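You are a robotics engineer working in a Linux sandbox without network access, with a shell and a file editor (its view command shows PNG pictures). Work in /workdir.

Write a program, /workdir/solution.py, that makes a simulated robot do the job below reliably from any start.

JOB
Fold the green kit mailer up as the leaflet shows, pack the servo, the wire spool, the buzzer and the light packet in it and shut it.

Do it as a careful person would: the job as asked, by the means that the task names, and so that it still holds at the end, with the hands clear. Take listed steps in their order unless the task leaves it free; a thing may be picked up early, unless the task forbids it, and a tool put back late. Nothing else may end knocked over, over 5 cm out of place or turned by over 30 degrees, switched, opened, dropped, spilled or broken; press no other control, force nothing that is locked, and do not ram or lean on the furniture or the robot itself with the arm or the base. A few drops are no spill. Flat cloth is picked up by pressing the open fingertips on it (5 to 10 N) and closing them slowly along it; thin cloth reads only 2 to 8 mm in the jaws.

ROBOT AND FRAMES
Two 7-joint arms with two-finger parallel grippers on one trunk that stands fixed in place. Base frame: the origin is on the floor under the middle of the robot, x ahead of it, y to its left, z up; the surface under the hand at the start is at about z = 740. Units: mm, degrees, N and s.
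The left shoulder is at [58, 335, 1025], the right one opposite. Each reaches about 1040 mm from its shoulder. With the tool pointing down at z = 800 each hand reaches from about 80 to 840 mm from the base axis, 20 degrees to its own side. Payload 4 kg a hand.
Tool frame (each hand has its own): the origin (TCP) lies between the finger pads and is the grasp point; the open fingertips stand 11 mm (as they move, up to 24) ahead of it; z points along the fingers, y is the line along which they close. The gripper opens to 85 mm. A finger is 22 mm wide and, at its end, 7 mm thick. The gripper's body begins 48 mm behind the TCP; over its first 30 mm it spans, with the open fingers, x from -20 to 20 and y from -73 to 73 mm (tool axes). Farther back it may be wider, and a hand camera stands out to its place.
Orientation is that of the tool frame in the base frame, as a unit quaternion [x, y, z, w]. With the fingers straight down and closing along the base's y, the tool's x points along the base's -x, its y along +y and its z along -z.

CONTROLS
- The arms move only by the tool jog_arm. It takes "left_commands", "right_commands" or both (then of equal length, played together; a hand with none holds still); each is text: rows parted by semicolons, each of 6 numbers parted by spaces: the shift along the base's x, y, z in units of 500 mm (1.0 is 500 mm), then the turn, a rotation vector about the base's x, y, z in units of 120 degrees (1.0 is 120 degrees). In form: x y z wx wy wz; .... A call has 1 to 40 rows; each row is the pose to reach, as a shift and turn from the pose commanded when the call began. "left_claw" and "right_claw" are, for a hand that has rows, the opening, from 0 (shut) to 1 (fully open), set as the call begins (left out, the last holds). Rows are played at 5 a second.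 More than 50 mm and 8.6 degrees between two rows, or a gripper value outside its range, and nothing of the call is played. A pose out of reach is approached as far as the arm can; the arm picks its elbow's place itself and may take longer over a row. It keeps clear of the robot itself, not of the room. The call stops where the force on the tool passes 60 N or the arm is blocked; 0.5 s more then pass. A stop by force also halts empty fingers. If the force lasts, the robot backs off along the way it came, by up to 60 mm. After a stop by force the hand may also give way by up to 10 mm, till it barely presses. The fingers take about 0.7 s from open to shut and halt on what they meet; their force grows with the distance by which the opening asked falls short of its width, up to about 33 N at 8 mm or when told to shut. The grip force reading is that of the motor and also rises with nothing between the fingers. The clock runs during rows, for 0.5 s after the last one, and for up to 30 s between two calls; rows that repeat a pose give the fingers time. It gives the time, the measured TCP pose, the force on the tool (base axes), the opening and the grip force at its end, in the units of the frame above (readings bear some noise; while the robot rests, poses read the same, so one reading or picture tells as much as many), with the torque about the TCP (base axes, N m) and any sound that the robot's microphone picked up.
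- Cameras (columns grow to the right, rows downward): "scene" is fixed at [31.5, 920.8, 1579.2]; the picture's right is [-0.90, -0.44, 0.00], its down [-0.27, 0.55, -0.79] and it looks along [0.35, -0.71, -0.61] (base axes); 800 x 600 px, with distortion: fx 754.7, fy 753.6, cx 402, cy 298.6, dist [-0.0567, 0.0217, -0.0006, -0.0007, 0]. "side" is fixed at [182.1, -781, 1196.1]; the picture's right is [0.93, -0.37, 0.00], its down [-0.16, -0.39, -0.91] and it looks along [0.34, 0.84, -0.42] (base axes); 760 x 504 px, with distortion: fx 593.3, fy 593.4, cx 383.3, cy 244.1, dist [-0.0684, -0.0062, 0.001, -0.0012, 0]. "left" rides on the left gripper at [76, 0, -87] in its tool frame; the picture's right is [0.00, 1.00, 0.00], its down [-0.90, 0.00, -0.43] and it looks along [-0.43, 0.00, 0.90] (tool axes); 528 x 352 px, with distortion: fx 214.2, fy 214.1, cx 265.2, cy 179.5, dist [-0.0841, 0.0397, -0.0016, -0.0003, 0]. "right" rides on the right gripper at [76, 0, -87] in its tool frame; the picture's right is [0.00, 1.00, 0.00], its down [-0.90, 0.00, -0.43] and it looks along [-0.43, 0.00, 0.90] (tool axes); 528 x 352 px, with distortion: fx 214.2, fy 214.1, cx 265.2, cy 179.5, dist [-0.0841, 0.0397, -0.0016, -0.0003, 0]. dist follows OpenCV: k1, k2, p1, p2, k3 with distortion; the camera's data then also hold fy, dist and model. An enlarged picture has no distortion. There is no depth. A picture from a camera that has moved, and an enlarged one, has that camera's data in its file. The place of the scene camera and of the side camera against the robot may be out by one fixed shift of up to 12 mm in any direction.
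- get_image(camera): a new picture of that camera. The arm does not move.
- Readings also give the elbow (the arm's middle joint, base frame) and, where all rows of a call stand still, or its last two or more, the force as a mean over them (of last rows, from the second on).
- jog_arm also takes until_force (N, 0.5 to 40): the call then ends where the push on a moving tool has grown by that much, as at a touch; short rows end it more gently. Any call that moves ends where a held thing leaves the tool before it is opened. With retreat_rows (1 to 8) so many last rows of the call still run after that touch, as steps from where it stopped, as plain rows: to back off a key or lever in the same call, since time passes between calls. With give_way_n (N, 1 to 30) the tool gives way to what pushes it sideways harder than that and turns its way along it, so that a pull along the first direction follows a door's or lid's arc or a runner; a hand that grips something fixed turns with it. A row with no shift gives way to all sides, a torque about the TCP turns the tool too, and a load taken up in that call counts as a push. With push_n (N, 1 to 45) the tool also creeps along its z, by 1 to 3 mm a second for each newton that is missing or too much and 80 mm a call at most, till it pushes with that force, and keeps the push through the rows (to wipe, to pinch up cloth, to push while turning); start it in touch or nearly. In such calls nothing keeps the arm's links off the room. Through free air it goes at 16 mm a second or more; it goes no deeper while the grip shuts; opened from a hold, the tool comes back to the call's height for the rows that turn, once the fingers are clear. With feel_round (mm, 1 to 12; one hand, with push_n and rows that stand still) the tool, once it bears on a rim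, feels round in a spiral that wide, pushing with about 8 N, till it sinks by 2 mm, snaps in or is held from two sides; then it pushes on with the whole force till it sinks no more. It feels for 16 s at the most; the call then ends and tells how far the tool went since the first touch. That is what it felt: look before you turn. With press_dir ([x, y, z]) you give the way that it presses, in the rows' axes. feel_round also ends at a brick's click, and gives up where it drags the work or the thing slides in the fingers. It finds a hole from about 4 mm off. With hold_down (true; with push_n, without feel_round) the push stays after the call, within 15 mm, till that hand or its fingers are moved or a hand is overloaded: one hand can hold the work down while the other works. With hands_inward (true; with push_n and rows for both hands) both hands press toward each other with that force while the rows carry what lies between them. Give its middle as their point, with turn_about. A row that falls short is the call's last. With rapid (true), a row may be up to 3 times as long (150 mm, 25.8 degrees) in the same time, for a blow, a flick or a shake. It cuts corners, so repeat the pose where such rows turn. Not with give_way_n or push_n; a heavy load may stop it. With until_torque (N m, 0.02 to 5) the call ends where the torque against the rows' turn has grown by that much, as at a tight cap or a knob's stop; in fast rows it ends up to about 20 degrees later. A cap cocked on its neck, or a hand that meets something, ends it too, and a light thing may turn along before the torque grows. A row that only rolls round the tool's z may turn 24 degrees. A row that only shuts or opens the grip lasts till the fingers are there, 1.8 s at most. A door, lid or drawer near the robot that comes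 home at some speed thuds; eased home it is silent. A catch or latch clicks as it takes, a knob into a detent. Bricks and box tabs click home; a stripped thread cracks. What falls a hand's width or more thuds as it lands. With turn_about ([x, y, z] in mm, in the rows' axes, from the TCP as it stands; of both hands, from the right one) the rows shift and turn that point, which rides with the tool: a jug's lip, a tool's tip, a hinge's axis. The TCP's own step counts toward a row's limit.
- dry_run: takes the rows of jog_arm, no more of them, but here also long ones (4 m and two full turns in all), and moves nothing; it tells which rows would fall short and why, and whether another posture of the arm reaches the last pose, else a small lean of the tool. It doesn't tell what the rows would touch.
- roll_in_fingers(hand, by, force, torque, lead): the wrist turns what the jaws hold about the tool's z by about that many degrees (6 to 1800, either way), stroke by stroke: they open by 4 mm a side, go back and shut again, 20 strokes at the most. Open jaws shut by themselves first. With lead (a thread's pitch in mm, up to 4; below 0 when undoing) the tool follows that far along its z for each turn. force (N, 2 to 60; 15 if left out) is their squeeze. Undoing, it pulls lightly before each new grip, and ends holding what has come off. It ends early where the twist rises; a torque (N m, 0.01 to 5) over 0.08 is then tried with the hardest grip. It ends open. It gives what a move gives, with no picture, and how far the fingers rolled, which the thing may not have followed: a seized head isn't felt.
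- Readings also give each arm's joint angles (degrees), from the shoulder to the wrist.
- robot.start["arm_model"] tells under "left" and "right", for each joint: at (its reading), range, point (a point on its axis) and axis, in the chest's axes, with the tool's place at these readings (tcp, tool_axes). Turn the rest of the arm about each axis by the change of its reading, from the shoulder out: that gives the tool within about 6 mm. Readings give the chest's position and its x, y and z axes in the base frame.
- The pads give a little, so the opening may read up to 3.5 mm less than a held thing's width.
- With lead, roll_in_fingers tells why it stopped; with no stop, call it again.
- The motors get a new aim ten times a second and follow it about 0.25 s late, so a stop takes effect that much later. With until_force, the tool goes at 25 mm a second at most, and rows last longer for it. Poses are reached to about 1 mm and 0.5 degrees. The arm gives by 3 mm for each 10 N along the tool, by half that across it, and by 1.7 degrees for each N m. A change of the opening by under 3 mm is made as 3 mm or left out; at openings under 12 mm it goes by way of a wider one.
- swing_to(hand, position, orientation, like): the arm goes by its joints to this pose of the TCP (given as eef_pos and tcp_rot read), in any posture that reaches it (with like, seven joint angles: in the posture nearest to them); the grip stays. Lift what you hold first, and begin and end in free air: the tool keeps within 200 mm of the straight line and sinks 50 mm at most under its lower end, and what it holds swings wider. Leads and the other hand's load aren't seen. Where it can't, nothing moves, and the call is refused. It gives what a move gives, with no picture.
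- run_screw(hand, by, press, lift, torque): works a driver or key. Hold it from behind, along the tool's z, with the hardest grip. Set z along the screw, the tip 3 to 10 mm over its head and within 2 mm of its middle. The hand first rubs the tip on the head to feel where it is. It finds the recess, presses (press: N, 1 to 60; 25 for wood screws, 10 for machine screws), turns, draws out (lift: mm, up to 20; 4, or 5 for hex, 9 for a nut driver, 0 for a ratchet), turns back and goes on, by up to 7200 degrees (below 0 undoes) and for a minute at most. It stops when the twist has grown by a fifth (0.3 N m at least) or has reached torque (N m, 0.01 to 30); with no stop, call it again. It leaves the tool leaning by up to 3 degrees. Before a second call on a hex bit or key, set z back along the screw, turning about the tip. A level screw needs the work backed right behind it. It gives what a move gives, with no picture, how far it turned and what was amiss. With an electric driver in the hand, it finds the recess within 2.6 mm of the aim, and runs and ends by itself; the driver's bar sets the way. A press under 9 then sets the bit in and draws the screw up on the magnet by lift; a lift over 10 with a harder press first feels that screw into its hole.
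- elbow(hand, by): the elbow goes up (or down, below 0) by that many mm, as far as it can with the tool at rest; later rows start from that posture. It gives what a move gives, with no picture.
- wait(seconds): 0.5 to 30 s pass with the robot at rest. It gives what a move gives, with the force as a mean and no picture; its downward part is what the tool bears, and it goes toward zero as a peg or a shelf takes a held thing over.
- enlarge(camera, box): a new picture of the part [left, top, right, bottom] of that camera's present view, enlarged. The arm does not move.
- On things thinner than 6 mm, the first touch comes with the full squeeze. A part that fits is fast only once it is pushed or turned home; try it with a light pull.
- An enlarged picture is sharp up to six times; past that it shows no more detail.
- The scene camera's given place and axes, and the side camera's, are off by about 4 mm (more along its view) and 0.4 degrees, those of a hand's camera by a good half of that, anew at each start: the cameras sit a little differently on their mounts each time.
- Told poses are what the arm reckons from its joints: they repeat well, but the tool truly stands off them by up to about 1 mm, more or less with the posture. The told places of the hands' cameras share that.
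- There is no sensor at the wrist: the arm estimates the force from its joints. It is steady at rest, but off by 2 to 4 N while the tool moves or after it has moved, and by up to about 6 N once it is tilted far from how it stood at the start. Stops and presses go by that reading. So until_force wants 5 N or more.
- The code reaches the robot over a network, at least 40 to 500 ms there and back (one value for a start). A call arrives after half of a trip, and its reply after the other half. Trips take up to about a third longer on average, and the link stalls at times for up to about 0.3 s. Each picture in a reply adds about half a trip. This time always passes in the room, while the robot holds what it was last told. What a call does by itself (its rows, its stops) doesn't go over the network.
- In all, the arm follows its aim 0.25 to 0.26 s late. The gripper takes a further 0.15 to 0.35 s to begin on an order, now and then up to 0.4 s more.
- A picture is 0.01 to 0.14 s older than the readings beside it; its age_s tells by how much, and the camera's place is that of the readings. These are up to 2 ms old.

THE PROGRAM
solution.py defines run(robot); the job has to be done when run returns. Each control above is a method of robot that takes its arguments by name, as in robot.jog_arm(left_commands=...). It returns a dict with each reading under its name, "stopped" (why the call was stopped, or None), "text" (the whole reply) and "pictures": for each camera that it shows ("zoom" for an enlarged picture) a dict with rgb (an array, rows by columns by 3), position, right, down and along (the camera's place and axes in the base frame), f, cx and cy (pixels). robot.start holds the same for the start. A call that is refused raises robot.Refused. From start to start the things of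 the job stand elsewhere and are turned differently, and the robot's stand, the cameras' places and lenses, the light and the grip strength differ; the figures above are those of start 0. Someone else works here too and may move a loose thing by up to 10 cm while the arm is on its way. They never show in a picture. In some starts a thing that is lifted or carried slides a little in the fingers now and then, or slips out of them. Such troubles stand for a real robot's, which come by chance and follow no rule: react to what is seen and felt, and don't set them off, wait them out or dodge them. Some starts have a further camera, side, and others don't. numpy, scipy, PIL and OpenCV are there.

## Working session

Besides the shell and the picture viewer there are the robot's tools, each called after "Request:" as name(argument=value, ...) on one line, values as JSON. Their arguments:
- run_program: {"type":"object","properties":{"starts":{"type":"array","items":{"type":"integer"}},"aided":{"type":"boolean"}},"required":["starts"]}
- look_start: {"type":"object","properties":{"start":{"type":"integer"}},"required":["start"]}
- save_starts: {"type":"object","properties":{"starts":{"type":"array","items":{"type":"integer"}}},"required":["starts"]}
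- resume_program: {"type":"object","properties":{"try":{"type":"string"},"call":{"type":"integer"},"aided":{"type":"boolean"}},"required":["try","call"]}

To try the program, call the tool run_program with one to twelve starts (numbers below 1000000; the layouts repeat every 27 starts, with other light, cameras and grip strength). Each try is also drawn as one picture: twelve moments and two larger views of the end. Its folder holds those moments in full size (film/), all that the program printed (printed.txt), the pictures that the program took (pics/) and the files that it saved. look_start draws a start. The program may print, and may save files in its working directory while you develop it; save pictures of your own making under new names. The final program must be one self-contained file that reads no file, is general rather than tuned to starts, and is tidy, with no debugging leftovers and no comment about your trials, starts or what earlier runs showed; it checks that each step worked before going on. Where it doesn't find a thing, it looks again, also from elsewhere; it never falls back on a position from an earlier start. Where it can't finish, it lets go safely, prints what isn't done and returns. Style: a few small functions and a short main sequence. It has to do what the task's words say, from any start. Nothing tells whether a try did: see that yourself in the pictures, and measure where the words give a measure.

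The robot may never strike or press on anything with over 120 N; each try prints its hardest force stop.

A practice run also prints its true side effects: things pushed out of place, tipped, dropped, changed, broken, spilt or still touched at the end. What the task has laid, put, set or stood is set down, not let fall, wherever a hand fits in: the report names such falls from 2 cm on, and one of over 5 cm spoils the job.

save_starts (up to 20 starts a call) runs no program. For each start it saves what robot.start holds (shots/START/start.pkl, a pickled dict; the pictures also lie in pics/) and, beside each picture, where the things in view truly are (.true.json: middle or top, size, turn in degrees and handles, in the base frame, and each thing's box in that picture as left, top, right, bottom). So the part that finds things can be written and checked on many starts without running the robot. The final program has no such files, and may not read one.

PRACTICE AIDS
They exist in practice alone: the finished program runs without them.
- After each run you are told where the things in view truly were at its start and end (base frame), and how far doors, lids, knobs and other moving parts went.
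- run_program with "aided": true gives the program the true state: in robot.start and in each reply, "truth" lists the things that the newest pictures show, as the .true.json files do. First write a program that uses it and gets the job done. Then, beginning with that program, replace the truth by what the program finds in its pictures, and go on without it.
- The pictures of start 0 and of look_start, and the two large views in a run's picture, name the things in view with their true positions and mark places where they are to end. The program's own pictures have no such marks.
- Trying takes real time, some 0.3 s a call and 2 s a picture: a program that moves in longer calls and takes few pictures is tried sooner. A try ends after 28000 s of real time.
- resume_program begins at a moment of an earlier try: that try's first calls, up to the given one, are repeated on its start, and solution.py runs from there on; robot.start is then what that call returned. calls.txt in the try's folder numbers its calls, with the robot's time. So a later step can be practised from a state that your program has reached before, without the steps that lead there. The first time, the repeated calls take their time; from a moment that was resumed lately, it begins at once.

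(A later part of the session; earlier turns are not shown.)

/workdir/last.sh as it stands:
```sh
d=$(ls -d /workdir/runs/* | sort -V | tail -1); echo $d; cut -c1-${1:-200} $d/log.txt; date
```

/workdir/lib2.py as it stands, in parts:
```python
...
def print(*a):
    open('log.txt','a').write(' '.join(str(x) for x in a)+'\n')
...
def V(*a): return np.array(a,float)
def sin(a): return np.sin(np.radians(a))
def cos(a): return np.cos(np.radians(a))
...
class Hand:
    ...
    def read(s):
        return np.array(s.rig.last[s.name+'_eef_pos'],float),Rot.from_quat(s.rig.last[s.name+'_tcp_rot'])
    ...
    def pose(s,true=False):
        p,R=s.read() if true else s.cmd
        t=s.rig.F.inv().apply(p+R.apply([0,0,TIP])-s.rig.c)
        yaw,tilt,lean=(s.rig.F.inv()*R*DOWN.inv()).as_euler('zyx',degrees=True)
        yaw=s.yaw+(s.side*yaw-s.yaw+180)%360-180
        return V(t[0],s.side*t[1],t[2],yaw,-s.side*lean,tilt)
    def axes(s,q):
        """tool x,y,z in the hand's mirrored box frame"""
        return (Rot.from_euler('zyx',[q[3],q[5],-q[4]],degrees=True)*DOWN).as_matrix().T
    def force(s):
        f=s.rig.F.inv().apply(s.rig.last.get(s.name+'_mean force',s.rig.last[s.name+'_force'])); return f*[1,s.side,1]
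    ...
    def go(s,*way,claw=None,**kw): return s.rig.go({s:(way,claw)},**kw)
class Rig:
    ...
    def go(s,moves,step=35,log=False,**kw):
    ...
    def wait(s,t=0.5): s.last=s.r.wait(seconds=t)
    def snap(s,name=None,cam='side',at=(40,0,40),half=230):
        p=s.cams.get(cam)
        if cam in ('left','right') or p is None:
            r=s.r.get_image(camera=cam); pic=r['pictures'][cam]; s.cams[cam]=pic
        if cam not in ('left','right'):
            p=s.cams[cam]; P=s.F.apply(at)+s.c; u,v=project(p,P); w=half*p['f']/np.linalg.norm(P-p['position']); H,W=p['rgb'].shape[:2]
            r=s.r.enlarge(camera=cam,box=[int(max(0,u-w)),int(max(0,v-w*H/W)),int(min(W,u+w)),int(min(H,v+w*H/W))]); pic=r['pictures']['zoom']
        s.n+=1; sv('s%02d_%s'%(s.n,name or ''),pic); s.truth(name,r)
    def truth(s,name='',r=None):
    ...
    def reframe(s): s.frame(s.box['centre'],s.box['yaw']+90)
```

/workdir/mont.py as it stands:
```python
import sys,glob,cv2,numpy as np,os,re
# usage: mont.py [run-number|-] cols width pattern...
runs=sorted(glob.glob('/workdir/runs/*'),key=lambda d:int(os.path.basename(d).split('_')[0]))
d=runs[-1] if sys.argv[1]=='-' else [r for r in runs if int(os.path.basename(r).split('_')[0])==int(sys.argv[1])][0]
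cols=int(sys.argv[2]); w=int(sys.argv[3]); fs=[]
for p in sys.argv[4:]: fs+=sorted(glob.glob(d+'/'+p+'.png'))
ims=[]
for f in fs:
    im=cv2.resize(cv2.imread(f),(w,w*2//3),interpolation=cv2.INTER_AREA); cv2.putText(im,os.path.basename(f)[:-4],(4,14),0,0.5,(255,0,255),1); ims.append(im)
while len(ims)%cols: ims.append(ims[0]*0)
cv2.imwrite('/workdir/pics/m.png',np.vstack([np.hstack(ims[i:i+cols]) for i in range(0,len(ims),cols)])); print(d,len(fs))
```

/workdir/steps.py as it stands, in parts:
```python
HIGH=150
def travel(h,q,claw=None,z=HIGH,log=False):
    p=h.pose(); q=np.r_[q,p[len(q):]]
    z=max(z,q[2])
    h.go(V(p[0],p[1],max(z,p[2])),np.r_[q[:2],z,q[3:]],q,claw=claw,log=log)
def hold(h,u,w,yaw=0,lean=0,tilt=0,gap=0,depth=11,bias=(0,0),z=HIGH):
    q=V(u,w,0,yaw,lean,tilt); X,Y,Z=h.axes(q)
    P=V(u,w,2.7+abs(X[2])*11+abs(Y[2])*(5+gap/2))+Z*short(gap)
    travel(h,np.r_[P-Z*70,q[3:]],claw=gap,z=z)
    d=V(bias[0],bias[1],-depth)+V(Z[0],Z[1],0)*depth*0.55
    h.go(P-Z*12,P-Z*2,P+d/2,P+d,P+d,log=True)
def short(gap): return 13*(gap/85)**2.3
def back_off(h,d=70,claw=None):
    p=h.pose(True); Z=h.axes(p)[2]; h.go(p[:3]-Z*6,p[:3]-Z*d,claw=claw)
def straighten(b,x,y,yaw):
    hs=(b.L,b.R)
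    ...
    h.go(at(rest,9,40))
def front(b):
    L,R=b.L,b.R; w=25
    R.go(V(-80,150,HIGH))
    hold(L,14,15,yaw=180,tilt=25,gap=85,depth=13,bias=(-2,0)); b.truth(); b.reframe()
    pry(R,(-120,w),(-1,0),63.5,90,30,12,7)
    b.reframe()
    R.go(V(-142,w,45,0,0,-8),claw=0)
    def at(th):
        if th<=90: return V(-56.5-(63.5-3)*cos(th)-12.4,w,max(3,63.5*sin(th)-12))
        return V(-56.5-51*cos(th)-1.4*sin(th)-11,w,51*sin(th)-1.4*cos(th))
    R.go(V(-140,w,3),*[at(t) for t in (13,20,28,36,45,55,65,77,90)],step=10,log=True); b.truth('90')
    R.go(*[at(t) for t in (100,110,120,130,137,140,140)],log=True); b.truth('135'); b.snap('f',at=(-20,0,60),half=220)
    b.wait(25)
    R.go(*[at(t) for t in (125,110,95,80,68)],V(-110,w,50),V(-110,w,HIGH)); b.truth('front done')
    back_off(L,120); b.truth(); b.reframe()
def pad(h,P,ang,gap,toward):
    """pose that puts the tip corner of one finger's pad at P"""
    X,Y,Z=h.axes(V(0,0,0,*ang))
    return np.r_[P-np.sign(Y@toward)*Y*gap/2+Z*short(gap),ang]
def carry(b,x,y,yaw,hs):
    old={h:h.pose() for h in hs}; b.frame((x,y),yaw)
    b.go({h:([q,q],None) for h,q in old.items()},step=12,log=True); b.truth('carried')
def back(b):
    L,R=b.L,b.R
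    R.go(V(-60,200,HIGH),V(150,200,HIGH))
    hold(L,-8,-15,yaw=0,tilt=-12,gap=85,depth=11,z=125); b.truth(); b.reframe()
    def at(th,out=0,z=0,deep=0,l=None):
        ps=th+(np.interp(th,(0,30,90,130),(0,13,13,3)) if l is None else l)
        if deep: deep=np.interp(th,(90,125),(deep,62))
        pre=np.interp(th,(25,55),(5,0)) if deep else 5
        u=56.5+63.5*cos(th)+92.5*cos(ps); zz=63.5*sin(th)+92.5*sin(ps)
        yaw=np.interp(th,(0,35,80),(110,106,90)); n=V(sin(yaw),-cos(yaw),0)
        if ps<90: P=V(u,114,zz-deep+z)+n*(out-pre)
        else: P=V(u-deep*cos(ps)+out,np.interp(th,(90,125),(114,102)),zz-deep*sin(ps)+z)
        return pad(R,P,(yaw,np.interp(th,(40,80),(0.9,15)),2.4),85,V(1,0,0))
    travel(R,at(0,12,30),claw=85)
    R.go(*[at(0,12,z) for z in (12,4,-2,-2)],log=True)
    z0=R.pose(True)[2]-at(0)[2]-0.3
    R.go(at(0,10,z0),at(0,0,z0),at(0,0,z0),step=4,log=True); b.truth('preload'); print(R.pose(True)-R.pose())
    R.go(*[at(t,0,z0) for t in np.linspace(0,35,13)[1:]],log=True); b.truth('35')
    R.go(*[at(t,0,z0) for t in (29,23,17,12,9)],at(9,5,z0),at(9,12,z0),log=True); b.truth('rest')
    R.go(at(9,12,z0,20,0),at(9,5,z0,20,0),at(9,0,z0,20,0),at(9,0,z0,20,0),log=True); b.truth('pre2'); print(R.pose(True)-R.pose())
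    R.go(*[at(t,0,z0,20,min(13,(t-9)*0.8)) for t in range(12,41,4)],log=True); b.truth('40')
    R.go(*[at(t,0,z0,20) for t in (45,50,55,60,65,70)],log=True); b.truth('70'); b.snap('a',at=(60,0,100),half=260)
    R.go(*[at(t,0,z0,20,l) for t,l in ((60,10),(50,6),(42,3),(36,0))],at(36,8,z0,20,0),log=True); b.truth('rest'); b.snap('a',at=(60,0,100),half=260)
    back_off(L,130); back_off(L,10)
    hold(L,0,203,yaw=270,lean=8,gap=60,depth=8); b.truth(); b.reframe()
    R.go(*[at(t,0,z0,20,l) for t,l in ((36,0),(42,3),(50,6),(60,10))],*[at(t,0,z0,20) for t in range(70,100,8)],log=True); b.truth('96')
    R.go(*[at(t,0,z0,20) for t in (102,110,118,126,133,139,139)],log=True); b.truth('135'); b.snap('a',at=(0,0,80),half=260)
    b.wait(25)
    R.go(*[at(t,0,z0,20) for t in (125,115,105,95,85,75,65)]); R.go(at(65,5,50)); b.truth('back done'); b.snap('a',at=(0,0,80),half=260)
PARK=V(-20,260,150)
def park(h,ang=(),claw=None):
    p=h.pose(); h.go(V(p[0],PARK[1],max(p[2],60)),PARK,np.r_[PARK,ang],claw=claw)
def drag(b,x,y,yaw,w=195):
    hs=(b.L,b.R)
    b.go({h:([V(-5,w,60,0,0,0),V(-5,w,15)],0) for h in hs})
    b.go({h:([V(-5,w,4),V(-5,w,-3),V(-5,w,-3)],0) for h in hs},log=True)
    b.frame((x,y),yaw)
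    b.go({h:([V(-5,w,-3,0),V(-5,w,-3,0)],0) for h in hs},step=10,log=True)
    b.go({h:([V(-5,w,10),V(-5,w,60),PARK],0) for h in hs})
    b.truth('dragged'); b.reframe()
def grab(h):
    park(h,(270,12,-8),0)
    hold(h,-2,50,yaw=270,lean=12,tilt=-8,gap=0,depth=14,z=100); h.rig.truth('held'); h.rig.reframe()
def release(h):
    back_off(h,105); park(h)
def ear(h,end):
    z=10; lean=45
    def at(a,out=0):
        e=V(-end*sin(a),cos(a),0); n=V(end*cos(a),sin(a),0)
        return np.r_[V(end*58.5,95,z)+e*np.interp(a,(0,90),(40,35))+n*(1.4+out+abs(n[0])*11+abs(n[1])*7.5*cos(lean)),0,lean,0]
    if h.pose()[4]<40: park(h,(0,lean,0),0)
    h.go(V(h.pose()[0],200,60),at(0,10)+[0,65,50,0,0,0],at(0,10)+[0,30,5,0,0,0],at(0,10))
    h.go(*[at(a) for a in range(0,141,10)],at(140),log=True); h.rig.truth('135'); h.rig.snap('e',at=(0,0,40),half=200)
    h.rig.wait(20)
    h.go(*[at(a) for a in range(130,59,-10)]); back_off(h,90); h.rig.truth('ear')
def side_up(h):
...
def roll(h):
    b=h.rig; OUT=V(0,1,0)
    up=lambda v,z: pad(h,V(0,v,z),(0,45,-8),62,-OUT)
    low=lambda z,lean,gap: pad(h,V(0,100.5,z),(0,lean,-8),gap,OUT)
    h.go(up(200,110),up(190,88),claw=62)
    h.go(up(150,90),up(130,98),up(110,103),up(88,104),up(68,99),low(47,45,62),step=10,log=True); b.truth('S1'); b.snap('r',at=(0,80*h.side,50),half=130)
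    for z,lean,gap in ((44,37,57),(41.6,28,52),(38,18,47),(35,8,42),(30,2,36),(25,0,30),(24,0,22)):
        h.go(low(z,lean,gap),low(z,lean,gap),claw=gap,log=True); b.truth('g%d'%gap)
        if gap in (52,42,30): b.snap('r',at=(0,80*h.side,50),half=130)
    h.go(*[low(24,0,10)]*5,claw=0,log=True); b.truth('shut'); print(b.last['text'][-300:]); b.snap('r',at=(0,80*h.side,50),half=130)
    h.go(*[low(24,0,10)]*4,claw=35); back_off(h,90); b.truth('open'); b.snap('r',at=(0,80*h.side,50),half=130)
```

```bash
cd /workdir && python3 - <<'E'
s=open('steps.py').read()
i=s.index('def front(b):'); j=s.index('def pad(h,')
s=s[:i]+'''def front(b):
    L,R=b.L,b.R; w=25; OUT=V(-1,0,0)
    R.go(V(-80,150,HIGH))
    hold(L,14,15,yaw=180,tilt=25,gap=85,depth=13,bias=(-2,0)); b.truth(); b.reframe()
    at=lambda th,out,z: pad(R,V(-56.5-63.5*cos(th)-out,w,63.5*sin(th)+z),(90,0,-2.5),85,OUT)
    travel(R,at(0,7,30),claw=85,z=100)
    R.go(*[at(0,7,z) for z in (12,4,-2,-2)])
    z0=R.pose(True)[2]-at(0,0,0)[2]-0.3
    R.go(at(0,5,z0),at(0,-6,z0),at(0,-6,z0),step=4)
    R.go(*[at(t,-6,z0) for t in np.linspace(0,30,9)[1:]]); b.truth('lifted')
    R.go(*[at(t,-6,z0) for t in (24,18,12)],at(12,0,z0),at(12,7,z0),at(12,9,40)); b.truth('rest')
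    b.reframe()
    R.go(V(-142,w,45,0,0,-8),claw=0)
    def at(th):
        if th<=90: return V(-56.5-(63.5-3)*cos(th)-12.4,w,max(3,63.5*sin(th)-12))
        r=np.interp(th,(90,125,158),(51,56,48))
        return V(-56.5-r*cos(th)-1.4*sin(th)-11,w,r*sin(th)-1.4*cos(th))
    R.go(V(-140,w,3),*[at(t) for t in (13,20,28,36,45,55,65,77,90)],step=10); b.truth('90')
    R.go(*[at(t) for t in (100,110,120,130,137,143,149,154,157,157)],log=True); b.truth('155')
    b.wait(8)
    R.go(*[at(t) for t in (145,130,115,100,90,80)],V(-95,w,55),V(-95,w,100),V(-60,220,130)); b.truth('front done')
    back_off(L,120); b.truth(); b.reframe()
'''+s[j:]
i=s.index('def back(b):'); j=s.index('PARK=')
s=s[:i]+'''def back(b):
    L,R=b.L,b.R
    R.go(V(150,200,HIGH))
    hold(L,-8,-15,yaw=0,tilt=-12,gap=85,depth=13,z=125); b.truth(); b.reframe()
    def at(th,out=0,z=0,deep=0,l=None):
        ps=th+(np.interp(th,(0,30,90,130),(0,13,13,5)) if l is None else l)
        if deep: deep=np.interp(th,(9,40,90,125),(deep,20,20,55))
        pre=np.interp(th,(25,55),(4,0)) if deep else 5
        u=56.5+63.5*cos(th)+92.5*cos(ps); zz=63.5*sin(th)+92.5*sin(ps)
        yaw=np.interp(th,(0,35,80),(110,106,90)); n=V(sin(yaw),-cos(yaw),0)
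        if ps<90: P=V(u,114,zz-deep+z)+n*(out-pre)
        else: P=V(u-deep*cos(ps)+out,np.interp(th,(90,125),(114,104)),zz-deep*sin(ps)+z)
        return pad(R,P,(yaw,np.interp(th,(40,80),(0.9,15)),2.4),85,V(1,0,0))
    travel(R,at(0,12,30),claw=85,z=100)
    R.go(*[at(0,12,z) for z in (12,4,-2,-2)])
    z0=R.pose(True)[2]-at(0)[2]-0.3
    R.go(at(0,10,z0),at(0,0,z0),at(0,0,z0),step=4)
    R.go(*[at(t,0,z0) for t in np.linspace(0,35,13)[1:]]); b.truth('35')
    R.go(*[at(t,0,z0) for t in (29,23,17,12,9)],at(9,5,z0),at(9,12,z0)); b.truth('rest')
    R.go(at(9,12,z0,15,0),at(9,5,z0,15,0),at(9,0,z0,15,0),at(9,0,z0,15,0))
    R.go(*[at(t,0,z0,15,min(13,(t-9)*0.8)) for t in range(12,41,4)],*[at(t,0,z0,15) for t in (45,50,55,60,65,70)]); b.truth('70')
    R.go(*[at(t,0,z0,15,l) for t,l in ((60,10),(50,6),(42,3),(34,0))],at(34,8,z0,15,0)); b.truth('rest')
    back_off(L,90); L.go(V(-30,100,100),V(-20,203,100,0,0,0))
    hold(L,0,203,yaw=270,lean=8,gap=60,depth=11,z=100); b.truth(); b.reframe()
    R.go(*[at(t,0,z0,15,l) for t,l in ((34,0),(42,3),(50,6),(60,10))],*[at(t,0,z0,15) for t in (70,78,86,94,102,110,118,126,133,133)],log=True); b.truth('130')
    R.go(*[at(t,0,z0,15) for t in (120,108,96,84,72,62)]); R.go(at(62,5,50),V(150,230,200)); b.truth('back half'); b.reframe()
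    def at(th):
        r=np.interp(th,(90,125,158),(51,56,48))
        return V(56.5+r*cos(th)+1.4*sin(th)+11,30,r*sin(th)-1.4*cos(th),180,0,np.interp(th,(95,135),(24,8)))
    R.go(V(165,230,120,180,0,24),V(165,30,55),claw=0)
    R.go(V(130,30,50),V(100,30,50),at(80),at(90)); b.truth('90'); b.snap('b',at=(60,0,100),half=220)
    R.go(*[at(t) for t in (100,110,120,130,137,143,149,154,157,157)],log=True); b.truth('155'); b.snap('b',at=(0,0,50),half=220)
    b.wait(8)
    R.go(*[at(t) for t in (145,130,115,100,90,80)],V(110,30,55),V(120,260,80)); b.truth('back done'); b.snap('b',at=(60,0,100),half=220)
    back_off(L,90)
'''+s[j:]
s=s.replace("def back_off(h,d=70,claw=None):\n    p=h.pose(True); Z=h.axes(p)[2]; h.go(p[:3]-Z*6,p[:3]-Z*d,claw=claw)","def back_off(h,d=70,claw=None):\n    p=h.pose(True); Z=h.axes(p)[2]\n    if h.go(p[:3]-Z*6,p[:3]-Z*d,claw=claw)['stopped']: h.go(p[:3]-Z*d)")
s=s.replace("at(0,10)+[0,65,50,0,0,0],at(0,10)+[0,30,5,0,0,0],at(0,10))","at(-35,8)+[0,75,50,0,0,0],at(-35,8)+[0,40,5,0,0,0],at(-35,8))")
s=s.replace("for a in range(0,141,10)],at(140),log=True); h.rig.truth('135'); h.rig.snap('e',at=(0,0,40),half=200)\n    h.rig.wait(20)","for a in range(-35,146,12)],at(145)); h.rig.truth('145')\n    h.rig.wait(4)")
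s=s.replace("for a in range(130,59,-10)]); back_off","for a in range(130,59,-14)]); back_off")
open('steps.py','w').write(s)
E
cat > exp.py <<'E'
def run(robot):
    b=Rig(robot); b.snap('s',at=(0,0,30),half=300); b.reframe(); L,R=b.L,b.R
    front(b); back(b)
    park(L,(0,0,0),0); park(R,(0,0,0)); drag(b,445,0,0)
    grab(L); ear(R,-1); ear(R,1); release(L)
    grab(R); ear(L,-1); ear(L,1); park(L,(0,0,0)); b.reframe(); b.snap('e',at=(0,0,50),half=200); side_up(L); roll(L)
E
sed -i "s/b.truth('g%d'%gap)/b.truth('g%d'%gap) if gap in (52,42,30,22) else 0/; s/h.go(low(z,lean,gap),low(z,lean,gap),claw=gap,log=True)/h.go(low(z,lean,gap),low(z,lean,gap),claw=gap,log=gap<35)/; s/if gap in (52,42,30): b.snap/if gap in (30,): b.snap/; s/; print(b.last\['text'\]\[-300:\])//" steps.py
cat lib2.py steps.py exp.py > solution.py
```

```text
(no output)
```

Request:
resume_program(try="016_start24", call=5, aided=true)

```text
start 24: the program ran to its end; ended at 321 s after 110 calls; force stops 0; side effects: kit mailer is still touched; picture: runs/036_start24/film.png
truly, at the start (base frame, mm): green kit mailer middle [317.0, 10.0, 741.0], turned -89.0 degrees; servo middle [415.0, 286.0, 749.0], turned 97.0 degrees; green kit mailer inside top [321.0, 11.0, 743.0], turned -89.0 degrees; wire spool middle [531.0, 265.0, 750.0], turned -140.0 degrees; buzzer middle [606.0, -196.0, 748.0], turned 93.0 degrees; light packet middle [487.0, -267.0, 749.0], turned 116.0 degrees; green kit mailer right lid wing middle [493.0, -97.0, 741.0], turned to 0.0 degrees (shut 90.0, open 0.0); green kit mailer left lid wing middle [490.0, 123.0, 741.0], turned to 0.0 degrees (shut 90.0, open 0.0); green kit mailer right back ear middle [405.0, -108.0, 741.0], turned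 to 0.0 degrees (shut 90.0, open 0.0); green kit mailer left back ear middle [402.0, 132.0, 741.0], turned to 0.0 degrees (shut 90.0, open 0.0); green kit mailer right inner wall middle [319.0, -189.0, 741.0], turned to 0.0 degrees (shut 90.0, open 0.0); green kit mailer right wall top middle [319.0, -154.0, 741.0], turned to 0.0 degrees (shut 90.0, open 0.0); green kit mailer left inner wall middle [314.0, 210.0, 741.0], turned to 0.0 degrees (shut 90.0, open 0.0); green kit mailer right outer wall middle [318.0, -120.0, 741.0], turned to -0.0 degrees (shut 90.0, open 0.0); green kit mailer left wall top middle [314.0, 175.0, 741.0], turned to 0.0 degrees (shut 90.0, open 0.0); green kit mailer lid middle [491.0, 13.0, 741.0], turned to -0.0 degrees (shut 90.0, open 0.0)
truly, at the end (base frame, mm): green kit mailer middle [423.0, 4.0, 741.0], turned -90.0 degrees; servo middle [415.0, 284.0, 749.0], turned 96.0 degrees; green kit mailer inside top [427.0, 4.0, 743.0], turned -90.0 degrees; wire spool middle [531.0, 265.0, 750.0], turned -140.0 degrees; buzzer middle [606.0, -196.0, 748.0], turned 93.0 degrees; light packet middle [487.0, -267.0, 749.0], turned 116.0 degrees; green kit mailer right back ear middle [457.0, -94.0, 774.0], turned to 83.3 degrees (shut 90.0, open 0.0); green kit mailer left wall top middle [423.0, 99.0, 806.0], turned to 69.4 degrees (shut 90.0, open 0.0); green kit mailer right outer wall middle [422.0, -126.0, 742.0], turned to 0.1 degrees (shut 90.0, open 0.0); green kit mailer back wall middle [482.0, 4.0, 773.0], turned to 83.9 degrees (shut 90.0, open 0.0); green kit mailer left lid wing middle [491.0, 114.0, 859.0], turned to 0.0 degrees (shut 90.0, open 0.0); green kit mailer front wall middle [335.0, 4.0, 742.0], turned to 0.1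 degrees (shut 90.0, open 0.0); green kit mailer left inner wall middle [423.0, 95.0, 776.0], turned to 109.2 degrees (shut 90.0, open 0.0); green kit mailer left outer wall middle [423.0, 102.0, 773.0], turned to 89.8 degrees (shut 90.0, open 0.0); green kit mailer right front ear middle [336.0, -116.0, 742.0], turned to 0.1 degrees (shut 90.0, open 0.0); green kit mailer right wall top middle [422.0, -161.0, 742.0], turned to -0.1 degrees (shut 90.0, open 0.0)
truly, parts that move: green kit mailer right lid wing turns from 90 (shut) to 0 (open) degrees: 0 at the start, 0 to 8.5 on the way, 1.3 at the end; green kit mailer left lid wing turns from 90 (shut) to 0 (open) degrees: 0 at the start, 0 to 0 on the way, 0 at the end; green kit mailer right back ear turns from 90 (shut) to 0 (open) degrees: 0 at the start, -28.2 to 144.4 on the way, 83.3 at the end; green kit mailer left back ear turns from 90 (shut) to 0 (open) degrees: 0 at the start, -28.2 to 143.1 on the way, 89.5 at the end; green kit mailer right inner wall turns from 90 (shut) to 0 (open) degrees: 0 at the start, 0 to 0.3 on the way, 0.1 at the end; green kit mailer right wall top turns from 90 (shut) to 0 (open) degrees: 0 at the start, -0.3 to 0.7 on the way, -0.1 at the end; green kit mailer left inner wall turns from 90 (shut) to 0 (open) degrees: 0 at the start, 0 to 111.8 on the way, 109.2 at the end; green kit mailer right outer wall turns from 90 (shut) to 0 (open) degrees: -0 at the start, -0.1 to 0.1 on the way, 0.1 at the end
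```

```bash
cd /workdir && ./last.sh 150 | sed 's/ j\[.*\]//; s/ tilt 0//; s/\.0//g' && python3 mont.py - 4 380 's0[2-9]*' 's1*'
```

```text
/workdir/runs/036_start24
   T s box [320, 3, 742] yaw 0
18 l 9.2 14.7 -5.7 180 -0 24 F[ 3  4 26] g86
   T  box [320, 3, 741] yaw 0
   T lifted box [321, 3, 741] yaw 0
   T rest box [321, 3, 741] yaw 0
   T 90 box [321, 3, 741] yaw 0
42 r -23.9 25 20.4 -0 -0 -8 F[ 0 -2 -1] g0
   T 155 box [321, 3, 741] yaw 0
   T front done box [320, 2, 741] yaw 0
   T  box [320, 2, 741] yaw 0
67 l -5.3 -14.7 -8.9 0 -0 -12 F[-6  4 28] g86
   T  box [320, 2, 741] yaw 0
   T 35 box [321, 2, 741] yaw 0; RLW 8; BW 33; L 14
   T rest box [321, 2, 741] yaw 0; BW 10
   T 70 box [321, 2, 741] yaw 0; RLW 6; BW 71; L 10
   T rest box [321, 2, 741] yaw 0; BW 30
104 l 0.7 202.6 -2.5 270 7 0 F[-2  2 31] g62
   T  box [318, 4, 742] yaw 0; BW 29
107 r -57.7 100.8 60.6 90 15 2 F[ 0 -2  2] g85
   T 130 box [317, 4, 742] yaw -1; RLW 8; L 5
   T back half box [317, 4, 742] yaw -1; BW 61
   T 90 box [317, 4, 742] yaw -1; BW 88
   T b box [317, 4, 742] yaw -1; BW 88
122 r 28.6 28.2 31 180 1 7 F[ 4  2 19] g0
   T 155 box [316, 4, 741] yaw -1; BW 142; LBE -9; RBE -9
   T b box [316, 4, 741] yaw -1; BW 143; LBE -11; RBE -11
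   T back done box [316, 4, 742] yaw -1; LBE -12; RBE -12
   T b box [316, 4, 742] yaw -1; LBE -12; RBE -12
137 l -0.1 208 52.8 271 8 -0 F[ 0  0 -1] g59 stopped in row 3 (left hand): the held thing left the tool; the commande
158 l -5.2 195.1 2.4 0 0 -0 F[-2  0 14] g0
161 l -6.2 194.2 2.3 -0 0 0 F[-4  0 13] g0
   T dragged box [418, 1, 742] yaw 0; RBE -12; LBE -12
176 l -1.5 49.9 4.2 270 12 -8 F[-8  6 32] g0
   T held box [419, 0, 741] yaw 0; BW 83; LBE -12
   T 145 box [419, 0, 741] yaw 0; BW 83; LBE -12; RBE -12
   T ear box [419, 0, 741] yaw 0; BW 83; LBE -12
   T 145 box [419, 0, 741] yaw 0; RBE 144; BW 84; LBE -12
   T ear box [419, -1, 741] yaw 0; BW 83; LBE -12; RBE 83
230 r -1.5 49.5 4.3 270 11 -8 F[-7  5 27] g0
   T held box [420, 1, 741] yaw 0; RBE 83; BW 83
   T 145 box [421, 1, 741] yaw 0; RBE 83; BW 83; LBE -12
   T ear box [421, 1, 741] yaw 0; RBE 83; BW 83
   T 145 box [421, 2, 741] yaw 0; LBE 143; RBE 83; BW 83
   T ear box [421, 2, 741] yaw 0; RBE 83; BW 83; LBE 83
   T e box [421, 2, 741] yaw 0; RBE 83; BW 83; LBE 83
280 l 0.2 192.2 -11.6 -0 2 -0 F[-1 -2  4] g85
282 l 0.7 185.3 -11.8 0 2 -0 F[0 9 1] g85
285 l 0.7 170.7 29.4 0 2 -0 F[0 5 2] g85
   T 40 box [421, 2, 741] yaw 0; LIW 16; LWT 23; RBE 83; LBE 83; BW 83
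287 l 0.4 195.7 4.6 0 3 -0 F[ 0 -2 -1] g85
   T rest box [421, 2, 741] yaw 0; LIW 3; LWT 8; RBE 83; BW 83; LBE 83
290 l -0.1 169 29.3 -0 45 0 F[0 0 1] g85
   T under box [422, 2, 741] yaw 0; LIW 5; LWT 11; RBE 83; LOW 4; BW 83; LBE 83
292 l 0.9 138.2 98.3 -0 45 -3 F[0 0 2] g85
   T 44 box [422, 2, 741] yaw 0; LIW 8; RBE 83; LWT 16; BW 83; LOW 34; LBE 83
295 l 3 21.4 118.9 -0 45 -8 F[0 2 2] g85
   T 112 box [422, 2, 741] yaw 0; LIW 14; RBE 83; BW 82; LWT 34
   T w box [422, 2, 741] yaw 0; LIW 14; RBE 83; BW 82; LWT 34
298 l 0 176.1 131 0 45 -0 F[ 0 -1  1] g85
   T rest box [422, 2, 741] yaw 0; RBE 83; LIW 3; BW 82; LWT 14
304 l 1.4 75 65.5 -0 45 -8 F[-2 -1  2] g62
   T S1 box [422, 2, 741] yaw 0; LWT 43; LIW 14; LOW 92; RBE 83; LBE 106; BW 82
   T r box [422, 2, 741] yaw 0; LWT 43; LIW 14; LOW 92; RBE 83; LBE 106; BW 82
   T g52 box [422, 2, 741] yaw 0; LWT 75; LIW 17; LOW 90; LBE 92; RBE 83; BW 82
   T g42 box [422, 2, 741] yaw 0; LWT 86; LIW 42; LOW 89; LBE 90; RBE 83; BW 83
313 l 0.9 85.4 24.6 -0 0 -8 F[ 0 -2  1] g30
   T g30 box [422, 2, 741] yaw 0; LIW 63; LWT 90; LOW 89; LBE 90; RBE 83; BW 84
   T r box [422, 2, 741] yaw 0; LIW 63; LWT 90; LOW 89; LBE 89; RBE 83; BW 84
315 l 0.5 89.7 23.4 0 0 -8 F[-2 -3  0] g22
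   T g22 box [422, 2, 741] yaw 0; LIW 73; LOW 89; LWT 90; LBE 89; RBE 83; BW 84
317 l 1.2 96.4 26.3 -0 -0 -8 F[ 0 -2  3] g9
   T shut box [423, 4, 741] yaw 0; LIW 112; LWT 68; LOW 90; LBE 90; RBE 83; BW 84
   T r box [423, 4, 741] yaw 0; LIW 112; LWT 68; LOW 90; LBE 90; RBE 83; BW 84
   T open box [423, 4, 741] yaw 0; RBE 83; LWT 69; BW 84; LIW 109; LOW 90
   T r box [423, 4, 741] yaw 0; RBE 83; LWT 69; BW 84; LIW 109; LOW 90
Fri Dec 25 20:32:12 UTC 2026
/workdir/runs/036_start24 9
```

View /workdir/pics/m.png

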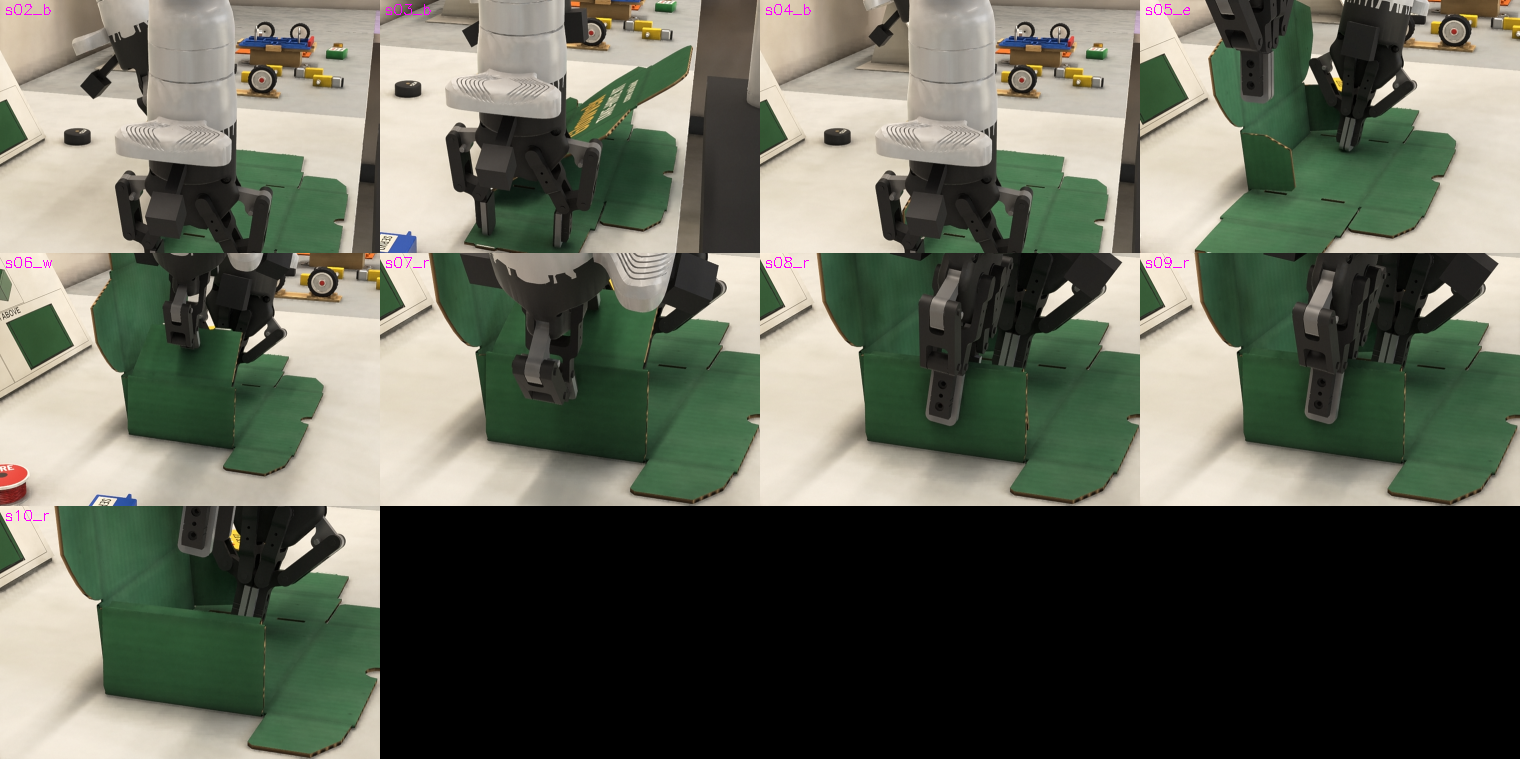

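```bash
cd /workdir && sed -n 5,14p runs/036_start24/calls.txt | tr '\n' ';'; cat > exp.py <<'E'
def run(robot):
    b=Rig(robot); b.snap('s',at=(0,0,30),half=300); b.reframe(); L,R=b.L,b.R; w=25; OUT=V(-1,0,0)
    R.go(V(-80,150,HIGH))
    hold(L,14,15,yaw=180,tilt=25,gap=85,depth=19,bias=(-2,0)); b.truth(); b.reframe()
    at=lambda th,out,z: pad(R,V(-56.5-63.5*cos(th)-out,w,63.5*sin(th)+z),(90,0,-2.5),85,OUT)
    for pre,step in ((4,True),(7,True),(7,False)):
        travel(R,at(0,7,20),claw=85,z=60)
        R.go(*[at(0,7,z) for z in (12,4,-2,-2)],log=True)
        z0=R.pose(True)[2]-at(0,0,0)[2]-0.3; print(z0)
        R.go(at(0,5,z0),at(0,-pre,z0),at(0,-pre,z0),step=4,log=True); print(np.round((R.pose(True)-R.pose())[:3],1))
        if step:
          for t in (2,5,9,14):
            R.go(at(t,-pre,z0),step=2.5); print(t,np.round((R.pose(True)-R.pose())[:3],1),np.round(R.force(),1),[(x['name'][17:],x['now']) for x in b.last['truth'] if 'front wall' in x['name']])
        else:
            R.go(*[at(t,-pre,z0) for t in np.linspace(0,30,9)[1:]],log=True); b.truth('lifted'); b.snap('p',at=(-100,0,30),half=150)
        R.go(at(14,20,z0+10)); b.truth()
E
cat lib2.py steps.py exp.py > solution.py
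```

```text
5 7.5 s jog_arm;6 7.7 s get_image;7 8.1 s enlarge;8 9.6 s jog_arm;9 16.4 s jog_arm;10 18.3 s jog_arm;11 23.4 s jog_arm;12 24.9 s jog_arm;13 26.7 s jog_arm;14 29.0 s jog_arm;
```

Request:
resume_program(try="016_start24", call=5, aided=true)

```text
start 24: the program ran to its end; ended at 51 s after 27 calls; force stops 0; side effects: kit mailer is still touched; picture: runs/037_start24/film.png
truly, at the start (base frame, mm): green kit mailer middle [317.0, 10.0, 741.0], turned -89.0 degrees; servo middle [415.0, 286.0, 749.0], turned 97.0 degrees; green kit mailer inside top [321.0, 11.0, 743.0], turned -89.0 degrees; wire spool middle [531.0, 265.0, 750.0], turned -140.0 degrees; buzzer middle [606.0, -196.0, 748.0], turned 93.0 degrees; light packet middle [487.0, -267.0, 749.0], turned 116.0 degrees; green kit mailer right lid wing middle [493.0, -97.0, 741.0], turned to 0.0 degrees (shut 90.0, open 0.0); green kit mailer left lid wing middle [490.0, 123.0, 741.0], turned to 0.0 degrees (shut 90.0, open 0.0); green kit mailer right back ear middle [405.0, -108.0, 741.0], turned to 0.0 degrees (shut 90.0, open 0.0); green kit mailer left back ear middle [402.0, 132.0, 741.0], turned to 0.0 degrees (shut 90.0, open 0.0); green kit mailer right inner wall middle [319.0, -189.0, 741.0], turned to 0.0 degrees (shut 90.0, open 0.0); green kit mailer right wall top middle [319.0, -154.0, 741.0], turned to 0.0 degrees (shut 90.0, open 0.0); green kit mailer left inner wall middle [314.0, 210.0, 741.0], turned to 0.0 degrees (shut 90.0, open 0.0); green kit mailer right outer wall middle [318.0, -120.0, 741.0], turned to -0.0 degrees (shut 90.0, open 0.0); green kit mailer left wall top middle [314.0, 175.0, 741.0], turned to 0.0 degrees (shut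 90.0, open 0.0); green kit mailer lid middle [491.0, 13.0, 741.0], turned to -0.0 degrees (shut 90.0, open 0.0)
truly, at the end (base frame, mm): green kit mailer middle [320.0, 3.0, 741.0], turned -90.0 degrees; servo middle [415.0, 286.0, 749.0], turned 97.0 degrees; green kit mailer inside top [324.0, 3.0, 743.0], turned -90.0 degrees; wire spool middle [531.0, 265.0, 750.0], turned -140.0 degrees; buzzer middle [606.0, -196.0, 748.0], turned 93.0 degrees; light packet middle [487.0, -267.0, 749.0], turned 116.0 degrees; green kit mailer front wall middle [233.0, 2.0, 741.0], turned to 0.0 degrees (shut 90.0, open 0.0); green kit mailer back wall middle [409.0, 3.0, 741.0], turned to 0.0 degrees (shut 90.0, open 0.0); green kit mailer right front ear middle [234.0, -118.0, 742.0], turned to 0.0 degrees (shut 90.0, open 0.0); green kit mailer left outer wall middle [320.0, 133.0, 742.0], turned to 0.0 degrees (shut 90.0, open 0.0); green kit mailer left back ear middle [407.0, 123.0, 742.0], turned to 0.0 degrees (shut 90.0, open 0.0); green kit mailer right outer wall middle [321.0, -127.0, 741.0], turned to 0.0 degrees (shut 90.0, open 0.0); green kit mailer left front ear middle [233.0, 122.0, 742.0], turned to 0.0 degrees (shut 90.0, open 0.0); green kit mailer right back ear middle [408.0, -117.0, 742.0], turned to 0.0 degrees (shut 90.0, open 0.0); green kit mailer left wall top middle [320.0, 168.0, 742.0], turned to 0.6 degrees (shut 90.0, open 0.0); green kit mailer lid middle [495.0, 3.0, 742.0], turned to 0.0 degrees (shut 90.0, open 0.0)
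truly, parts that move: green kit mailer right lid wing turns from 90 (shut) to 0 (open) degrees: 0 at the start, 0 to 0 on the way, 0 at the end; green kit mailer left lid wing turns from 90 (shut) to 0 (open) degrees: 0 at the start, 0 to 0 on the way, 0 at the end; green kit mailer right back ear turns from 90 (shut) to 0 (open) degrees: 0 at the start, 0 to 0 on the way, 0 at the end; green kit mailer left back ear turns from 90 (shut) to 0 (open) degrees: 0 at the start, 0 to 0 on the way, 0 at the end; green kit mailer right inner wall turns from 90 (shut) to 0 (open) degrees: 0 at the start, 0 to 0 on the way, -0 at the end; green kit mailer right wall top turns from 90 (shut) to 0 (open) degrees: 0 at the start, 0 to 0.7 on the way, 0.7 at the end; green kit mailer left inner wall turns from 90 (shut) to 0 (open) degrees: 0 at the start, 0 to 0 on the way, -0 at the end; green kit mailer right outer wall turns from 90 (shut) to 0 (open) degrees: -0 at the start, -0.1 to -0 on the way, 0 at the end
```

```bash
cd /workdir && cat > last.sh <<'E'
d=$(ls -d /workdir/runs/* | sort -V | tail -1); echo $d; sed 's/ tilt 0//; s/\.0\b//g; s/  */ /g' $d/log.txt | if [ -z "$2" ]; then sed 's/ j\[[^]]*\]//g'; else cat; fi | cut -c1-${1:-200}; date
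E
./last.sh 150
```

```text
/workdir/runs/037_start24
 T s box [320, 3, 742] yaw 0
18 l 8.3 14.5 -5.8 180 -0 24 F[ 3 6 39] g86
 T box [320, 3, 741] yaw 0
25 r -84.7 24.2 -11.5 90 1 -2 F[ 0 -1 6] g86
-0.6458475651037159
26 r -75.7 24.7 -11.3 90 0 -2 F[-6 -2 1] g85
[-2.7 -0.3 0.5]
2 [-2.4 -0.4 -0.4] [-6.1 -1.5 -0.6] [('front wall', 1.2)]
5 [-2.5 -0.2 -1.2] [-6. -1.6 -1.7] [('front wall', 3.6)]
9 [-2.6 -0.2 -0.8] [-5. -2.1 -2.1] [('front wall', 7.5)]
14 [ 0.1 -0.9 -0.1] [-1.2 -1.3 0. ] [('front wall', -0)]
 T box [320, 3, 741] yaw 0
35 r -84.6 23.7 -11.8 90 0 -2 F[ 0 -2 4] g86
-0.9465192076730571
37 r -75.5 24.1 -11.7 90 0 -2 F[-12 -2 1] g86
[-5.5 -0.9 0.4]
2 [-5.4 -0.8 -0.8] [-11.9 -2.1 -1.9] [('front wall', 0.7)]
5 [-5.5 -0.9 -0.9] [-10.3 -1.5 -1.9] [('front wall', 3.6)]
9 [-5.5 -0.9 -0.9] [-9. -2.3 -2.7] [('front wall', 7.5)]
14 [-5.6 -0.7 -1.9] [-9.1 -2.8 -4.1] [('front wall', 12)]
 T box [320, 3, 741] yaw 0
46 r -85.1 24.1 -11.4 90 0 -2 F[ 0 -1 4] g86
-0.5465192470245281
48 r -75.3 24.2 -11.3 90 0 -2 F[-12 -2 0] g86
[-5.3 -0.8 0.4]
50 r -61.9 24.3 20.3 90 1 -3 F[-2 -1 -2] g85
 T lifted box [320, 3, 741] yaw 0
 T p box [320, 3, 741] yaw 0
 T box [320, 3, 741] yaw 0
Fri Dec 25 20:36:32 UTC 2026
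```

```bash
cd /workdir && grep -n -A22 "^def front" runs/019_start24/solution.py | cut -c1-220; sed 's/ tilt 0//; s/ j\[[^]]*\]//g' runs/019_start24/log.txt | head -20 | cut -c1-150
```

```text
138:def front(b):
139-    L,R=b.L,b.R; w=25
140-    R.go(V(-80,150,HIGH))
141-    hold(L,14,15,yaw=180,tilt=25,gap=85,depth=13,bias=(-2,0)); b.truth(); b.reframe()
142-    pry(R,(-56.5,w),(-1,0),63.5,34,7.5,90,13)
143-    b.reframe()
144-    R.go(R.pose()[:3]+[0,0,30]); R.go(V(-142,w,45,0,0,-8),claw=0)
145-    def at(th):
146-        if th<=90: return V(-56.5-(63.5-3)*cos(th)-12.4,w,max(3,63.5*sin(th)-12))
147-        return V(-56.5-51*cos(th)-1.4*sin(th)-11,w,51*sin(th)-1.4*cos(th))
148-    R.go(V(-140,w,3),*[at(t) for t in (13,20,28,36,45,55,65,77,90)],step=10,log=True); b.truth('90')
149-    R.go(*[at(t) for t in (100,110,120,130,137,140,140)],log=True); b.truth('135'); b.snap('f',at=(-20,0,60),half=220)
150-    b.wait(25)
151-    R.go(*[at(t) for t in (125,110,95,80,68)],V(-110,w,50),V(-110,w,HIGH)); b.truth('front done')
152-    back_off(L,120); b.truth(); b.reframe()
153-def back(b):
154-    L,R=b.L,b.R; w=20
155-    R.go(V(-60,200,HIGH),V(200,200,HIGH))
156-    hold(L,-5,15,yaw=0,tilt=-8,gap=85,depth=13,bias=(2,0)); b.truth(); b.reframe()
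157-    b.snap('b',at=(120,0,60),half=260)
158-    pry(R,(56.5,w),(1,0),228.5,24,4,90,9,shrink=2)
159-    b.snap('b',at=(120,0,60),half=260)
160-def run(robot):
   T s box [320.0, 3.0, 742.0] yaw 0.0
18 l 9.2 14.7 -5.7 180 -0 24 F[ 3  4 26] g86
   T  box [320.0, 3.0, 741.0] yaw 0.0
25 r -84.7 24.4 -11.6 90 0 -2 F[0 0 5] g85
27 r -75.5 24.3 -11.8 90 0 -2 F[-11  -2   2] g86
   T preload box [320.0, 3.0, 741.0] yaw 0.0
29 r -66.3 25.5 18.6 90 0 -2 F[-14  -2   0] g86
   T lifted box [321.0, 2.0, 741.0] yaw 1.0; FW 28.9
30 r -81.5 24.6 3.6 90 0 -3 F[-1 -1 -1] g85
   T rest box [321.0, 2.0, 741.0] yaw 1.0; FW 10.5
39 r -71.3 24.6 51.7 -0 0 -7 F[-5 -2 -1] g0
   T 90 box [321.0, 2.0, 741.0] yaw 1.0; FW 87.2
41 r -30.6 24.5 36.2 -0 0 -7 F[-4  0  6] g0
   T 135 box [321.0, 2.0, 741.0] yaw 1.0; FW 136.7; RFE -3.6; LFE -3.6
   T f box [321.0, 2.0, 741.0] yaw 1.0; FW 136.9; RFE -4.1; LFE -4.1
   T front done box [321.0, 2.0, 741.0] yaw 1.0; FW 81.7
   T  box [321.0, 2.0, 742.0] yaw 1.0; FW 81.7
85 l -3.0 14.6 -9.9 -0 -0 -8 F[-7  6 28] g86
   T  box [321.0, 2.0, 741.0] yaw 1.0; FW 81.6
   T b box [321.0, 2.0, 741.0] yaw 1.0; FW 81.6
```

```bash
cd /workdir && grep -A17 "^def pry" runs/019_start24/solution.py | cut -c1-220
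```

```text
def pry(h,hinge,out,length,top,pre,yaw,rest,shrink=0):
    """lift a flat panel by its edge with the pad of one open finger"""
    hinge=V(*hinge,0); out=V(*out,0); up=V(0,0,1)
    q=V(0,0,0,yaw,-2.5*out[1],2.5*out[0]); Z=h.axes(q)[2]
    off=Z*13-(out*cos(2.5)-up*sin(2.5))*42.5
    at=lambda th,r,z=0: hinge+(out*cos(th)+up*sin(th))*r+off+up*z
    travel(h,np.r_[at(0,length+7,30),q[3:]],claw=85)
    h.go(*[at(0,length+7,z) for z in (12,4,-2,-2)],log=True)
    z0=h.pose(True)[2]-off[2]-0.3
    h.go(at(0,length+5,z0),at(0,length-pre,z0),at(0,length-pre,z0),step=4,log=True); h.rig.truth('preload')
    arc=[at(t,length-pre-shrink*min(1,3*t/top),z0) for t in np.linspace(0,top,7)[1:]]
    h.go(*arc,log=True); h.rig.truth('lifted')
    h.go(at((top+rest)/2,length-pre-shrink,z0),at(rest+2,length-pre/2-shrink,z0),at(rest,length+7,z0),log=True); h.rig.truth('rest')
def front(b):
    L,R=b.L,b.R; w=25
    R.go(V(-80,150,HIGH))
    hold(L,14,15,yaw=180,tilt=25,gap=85,depth=13,bias=(-2,0)); b.truth(); b.reframe()
    pry(R,(-56.5,w),(-1,0),63.5,34,7.5,90,13)
```

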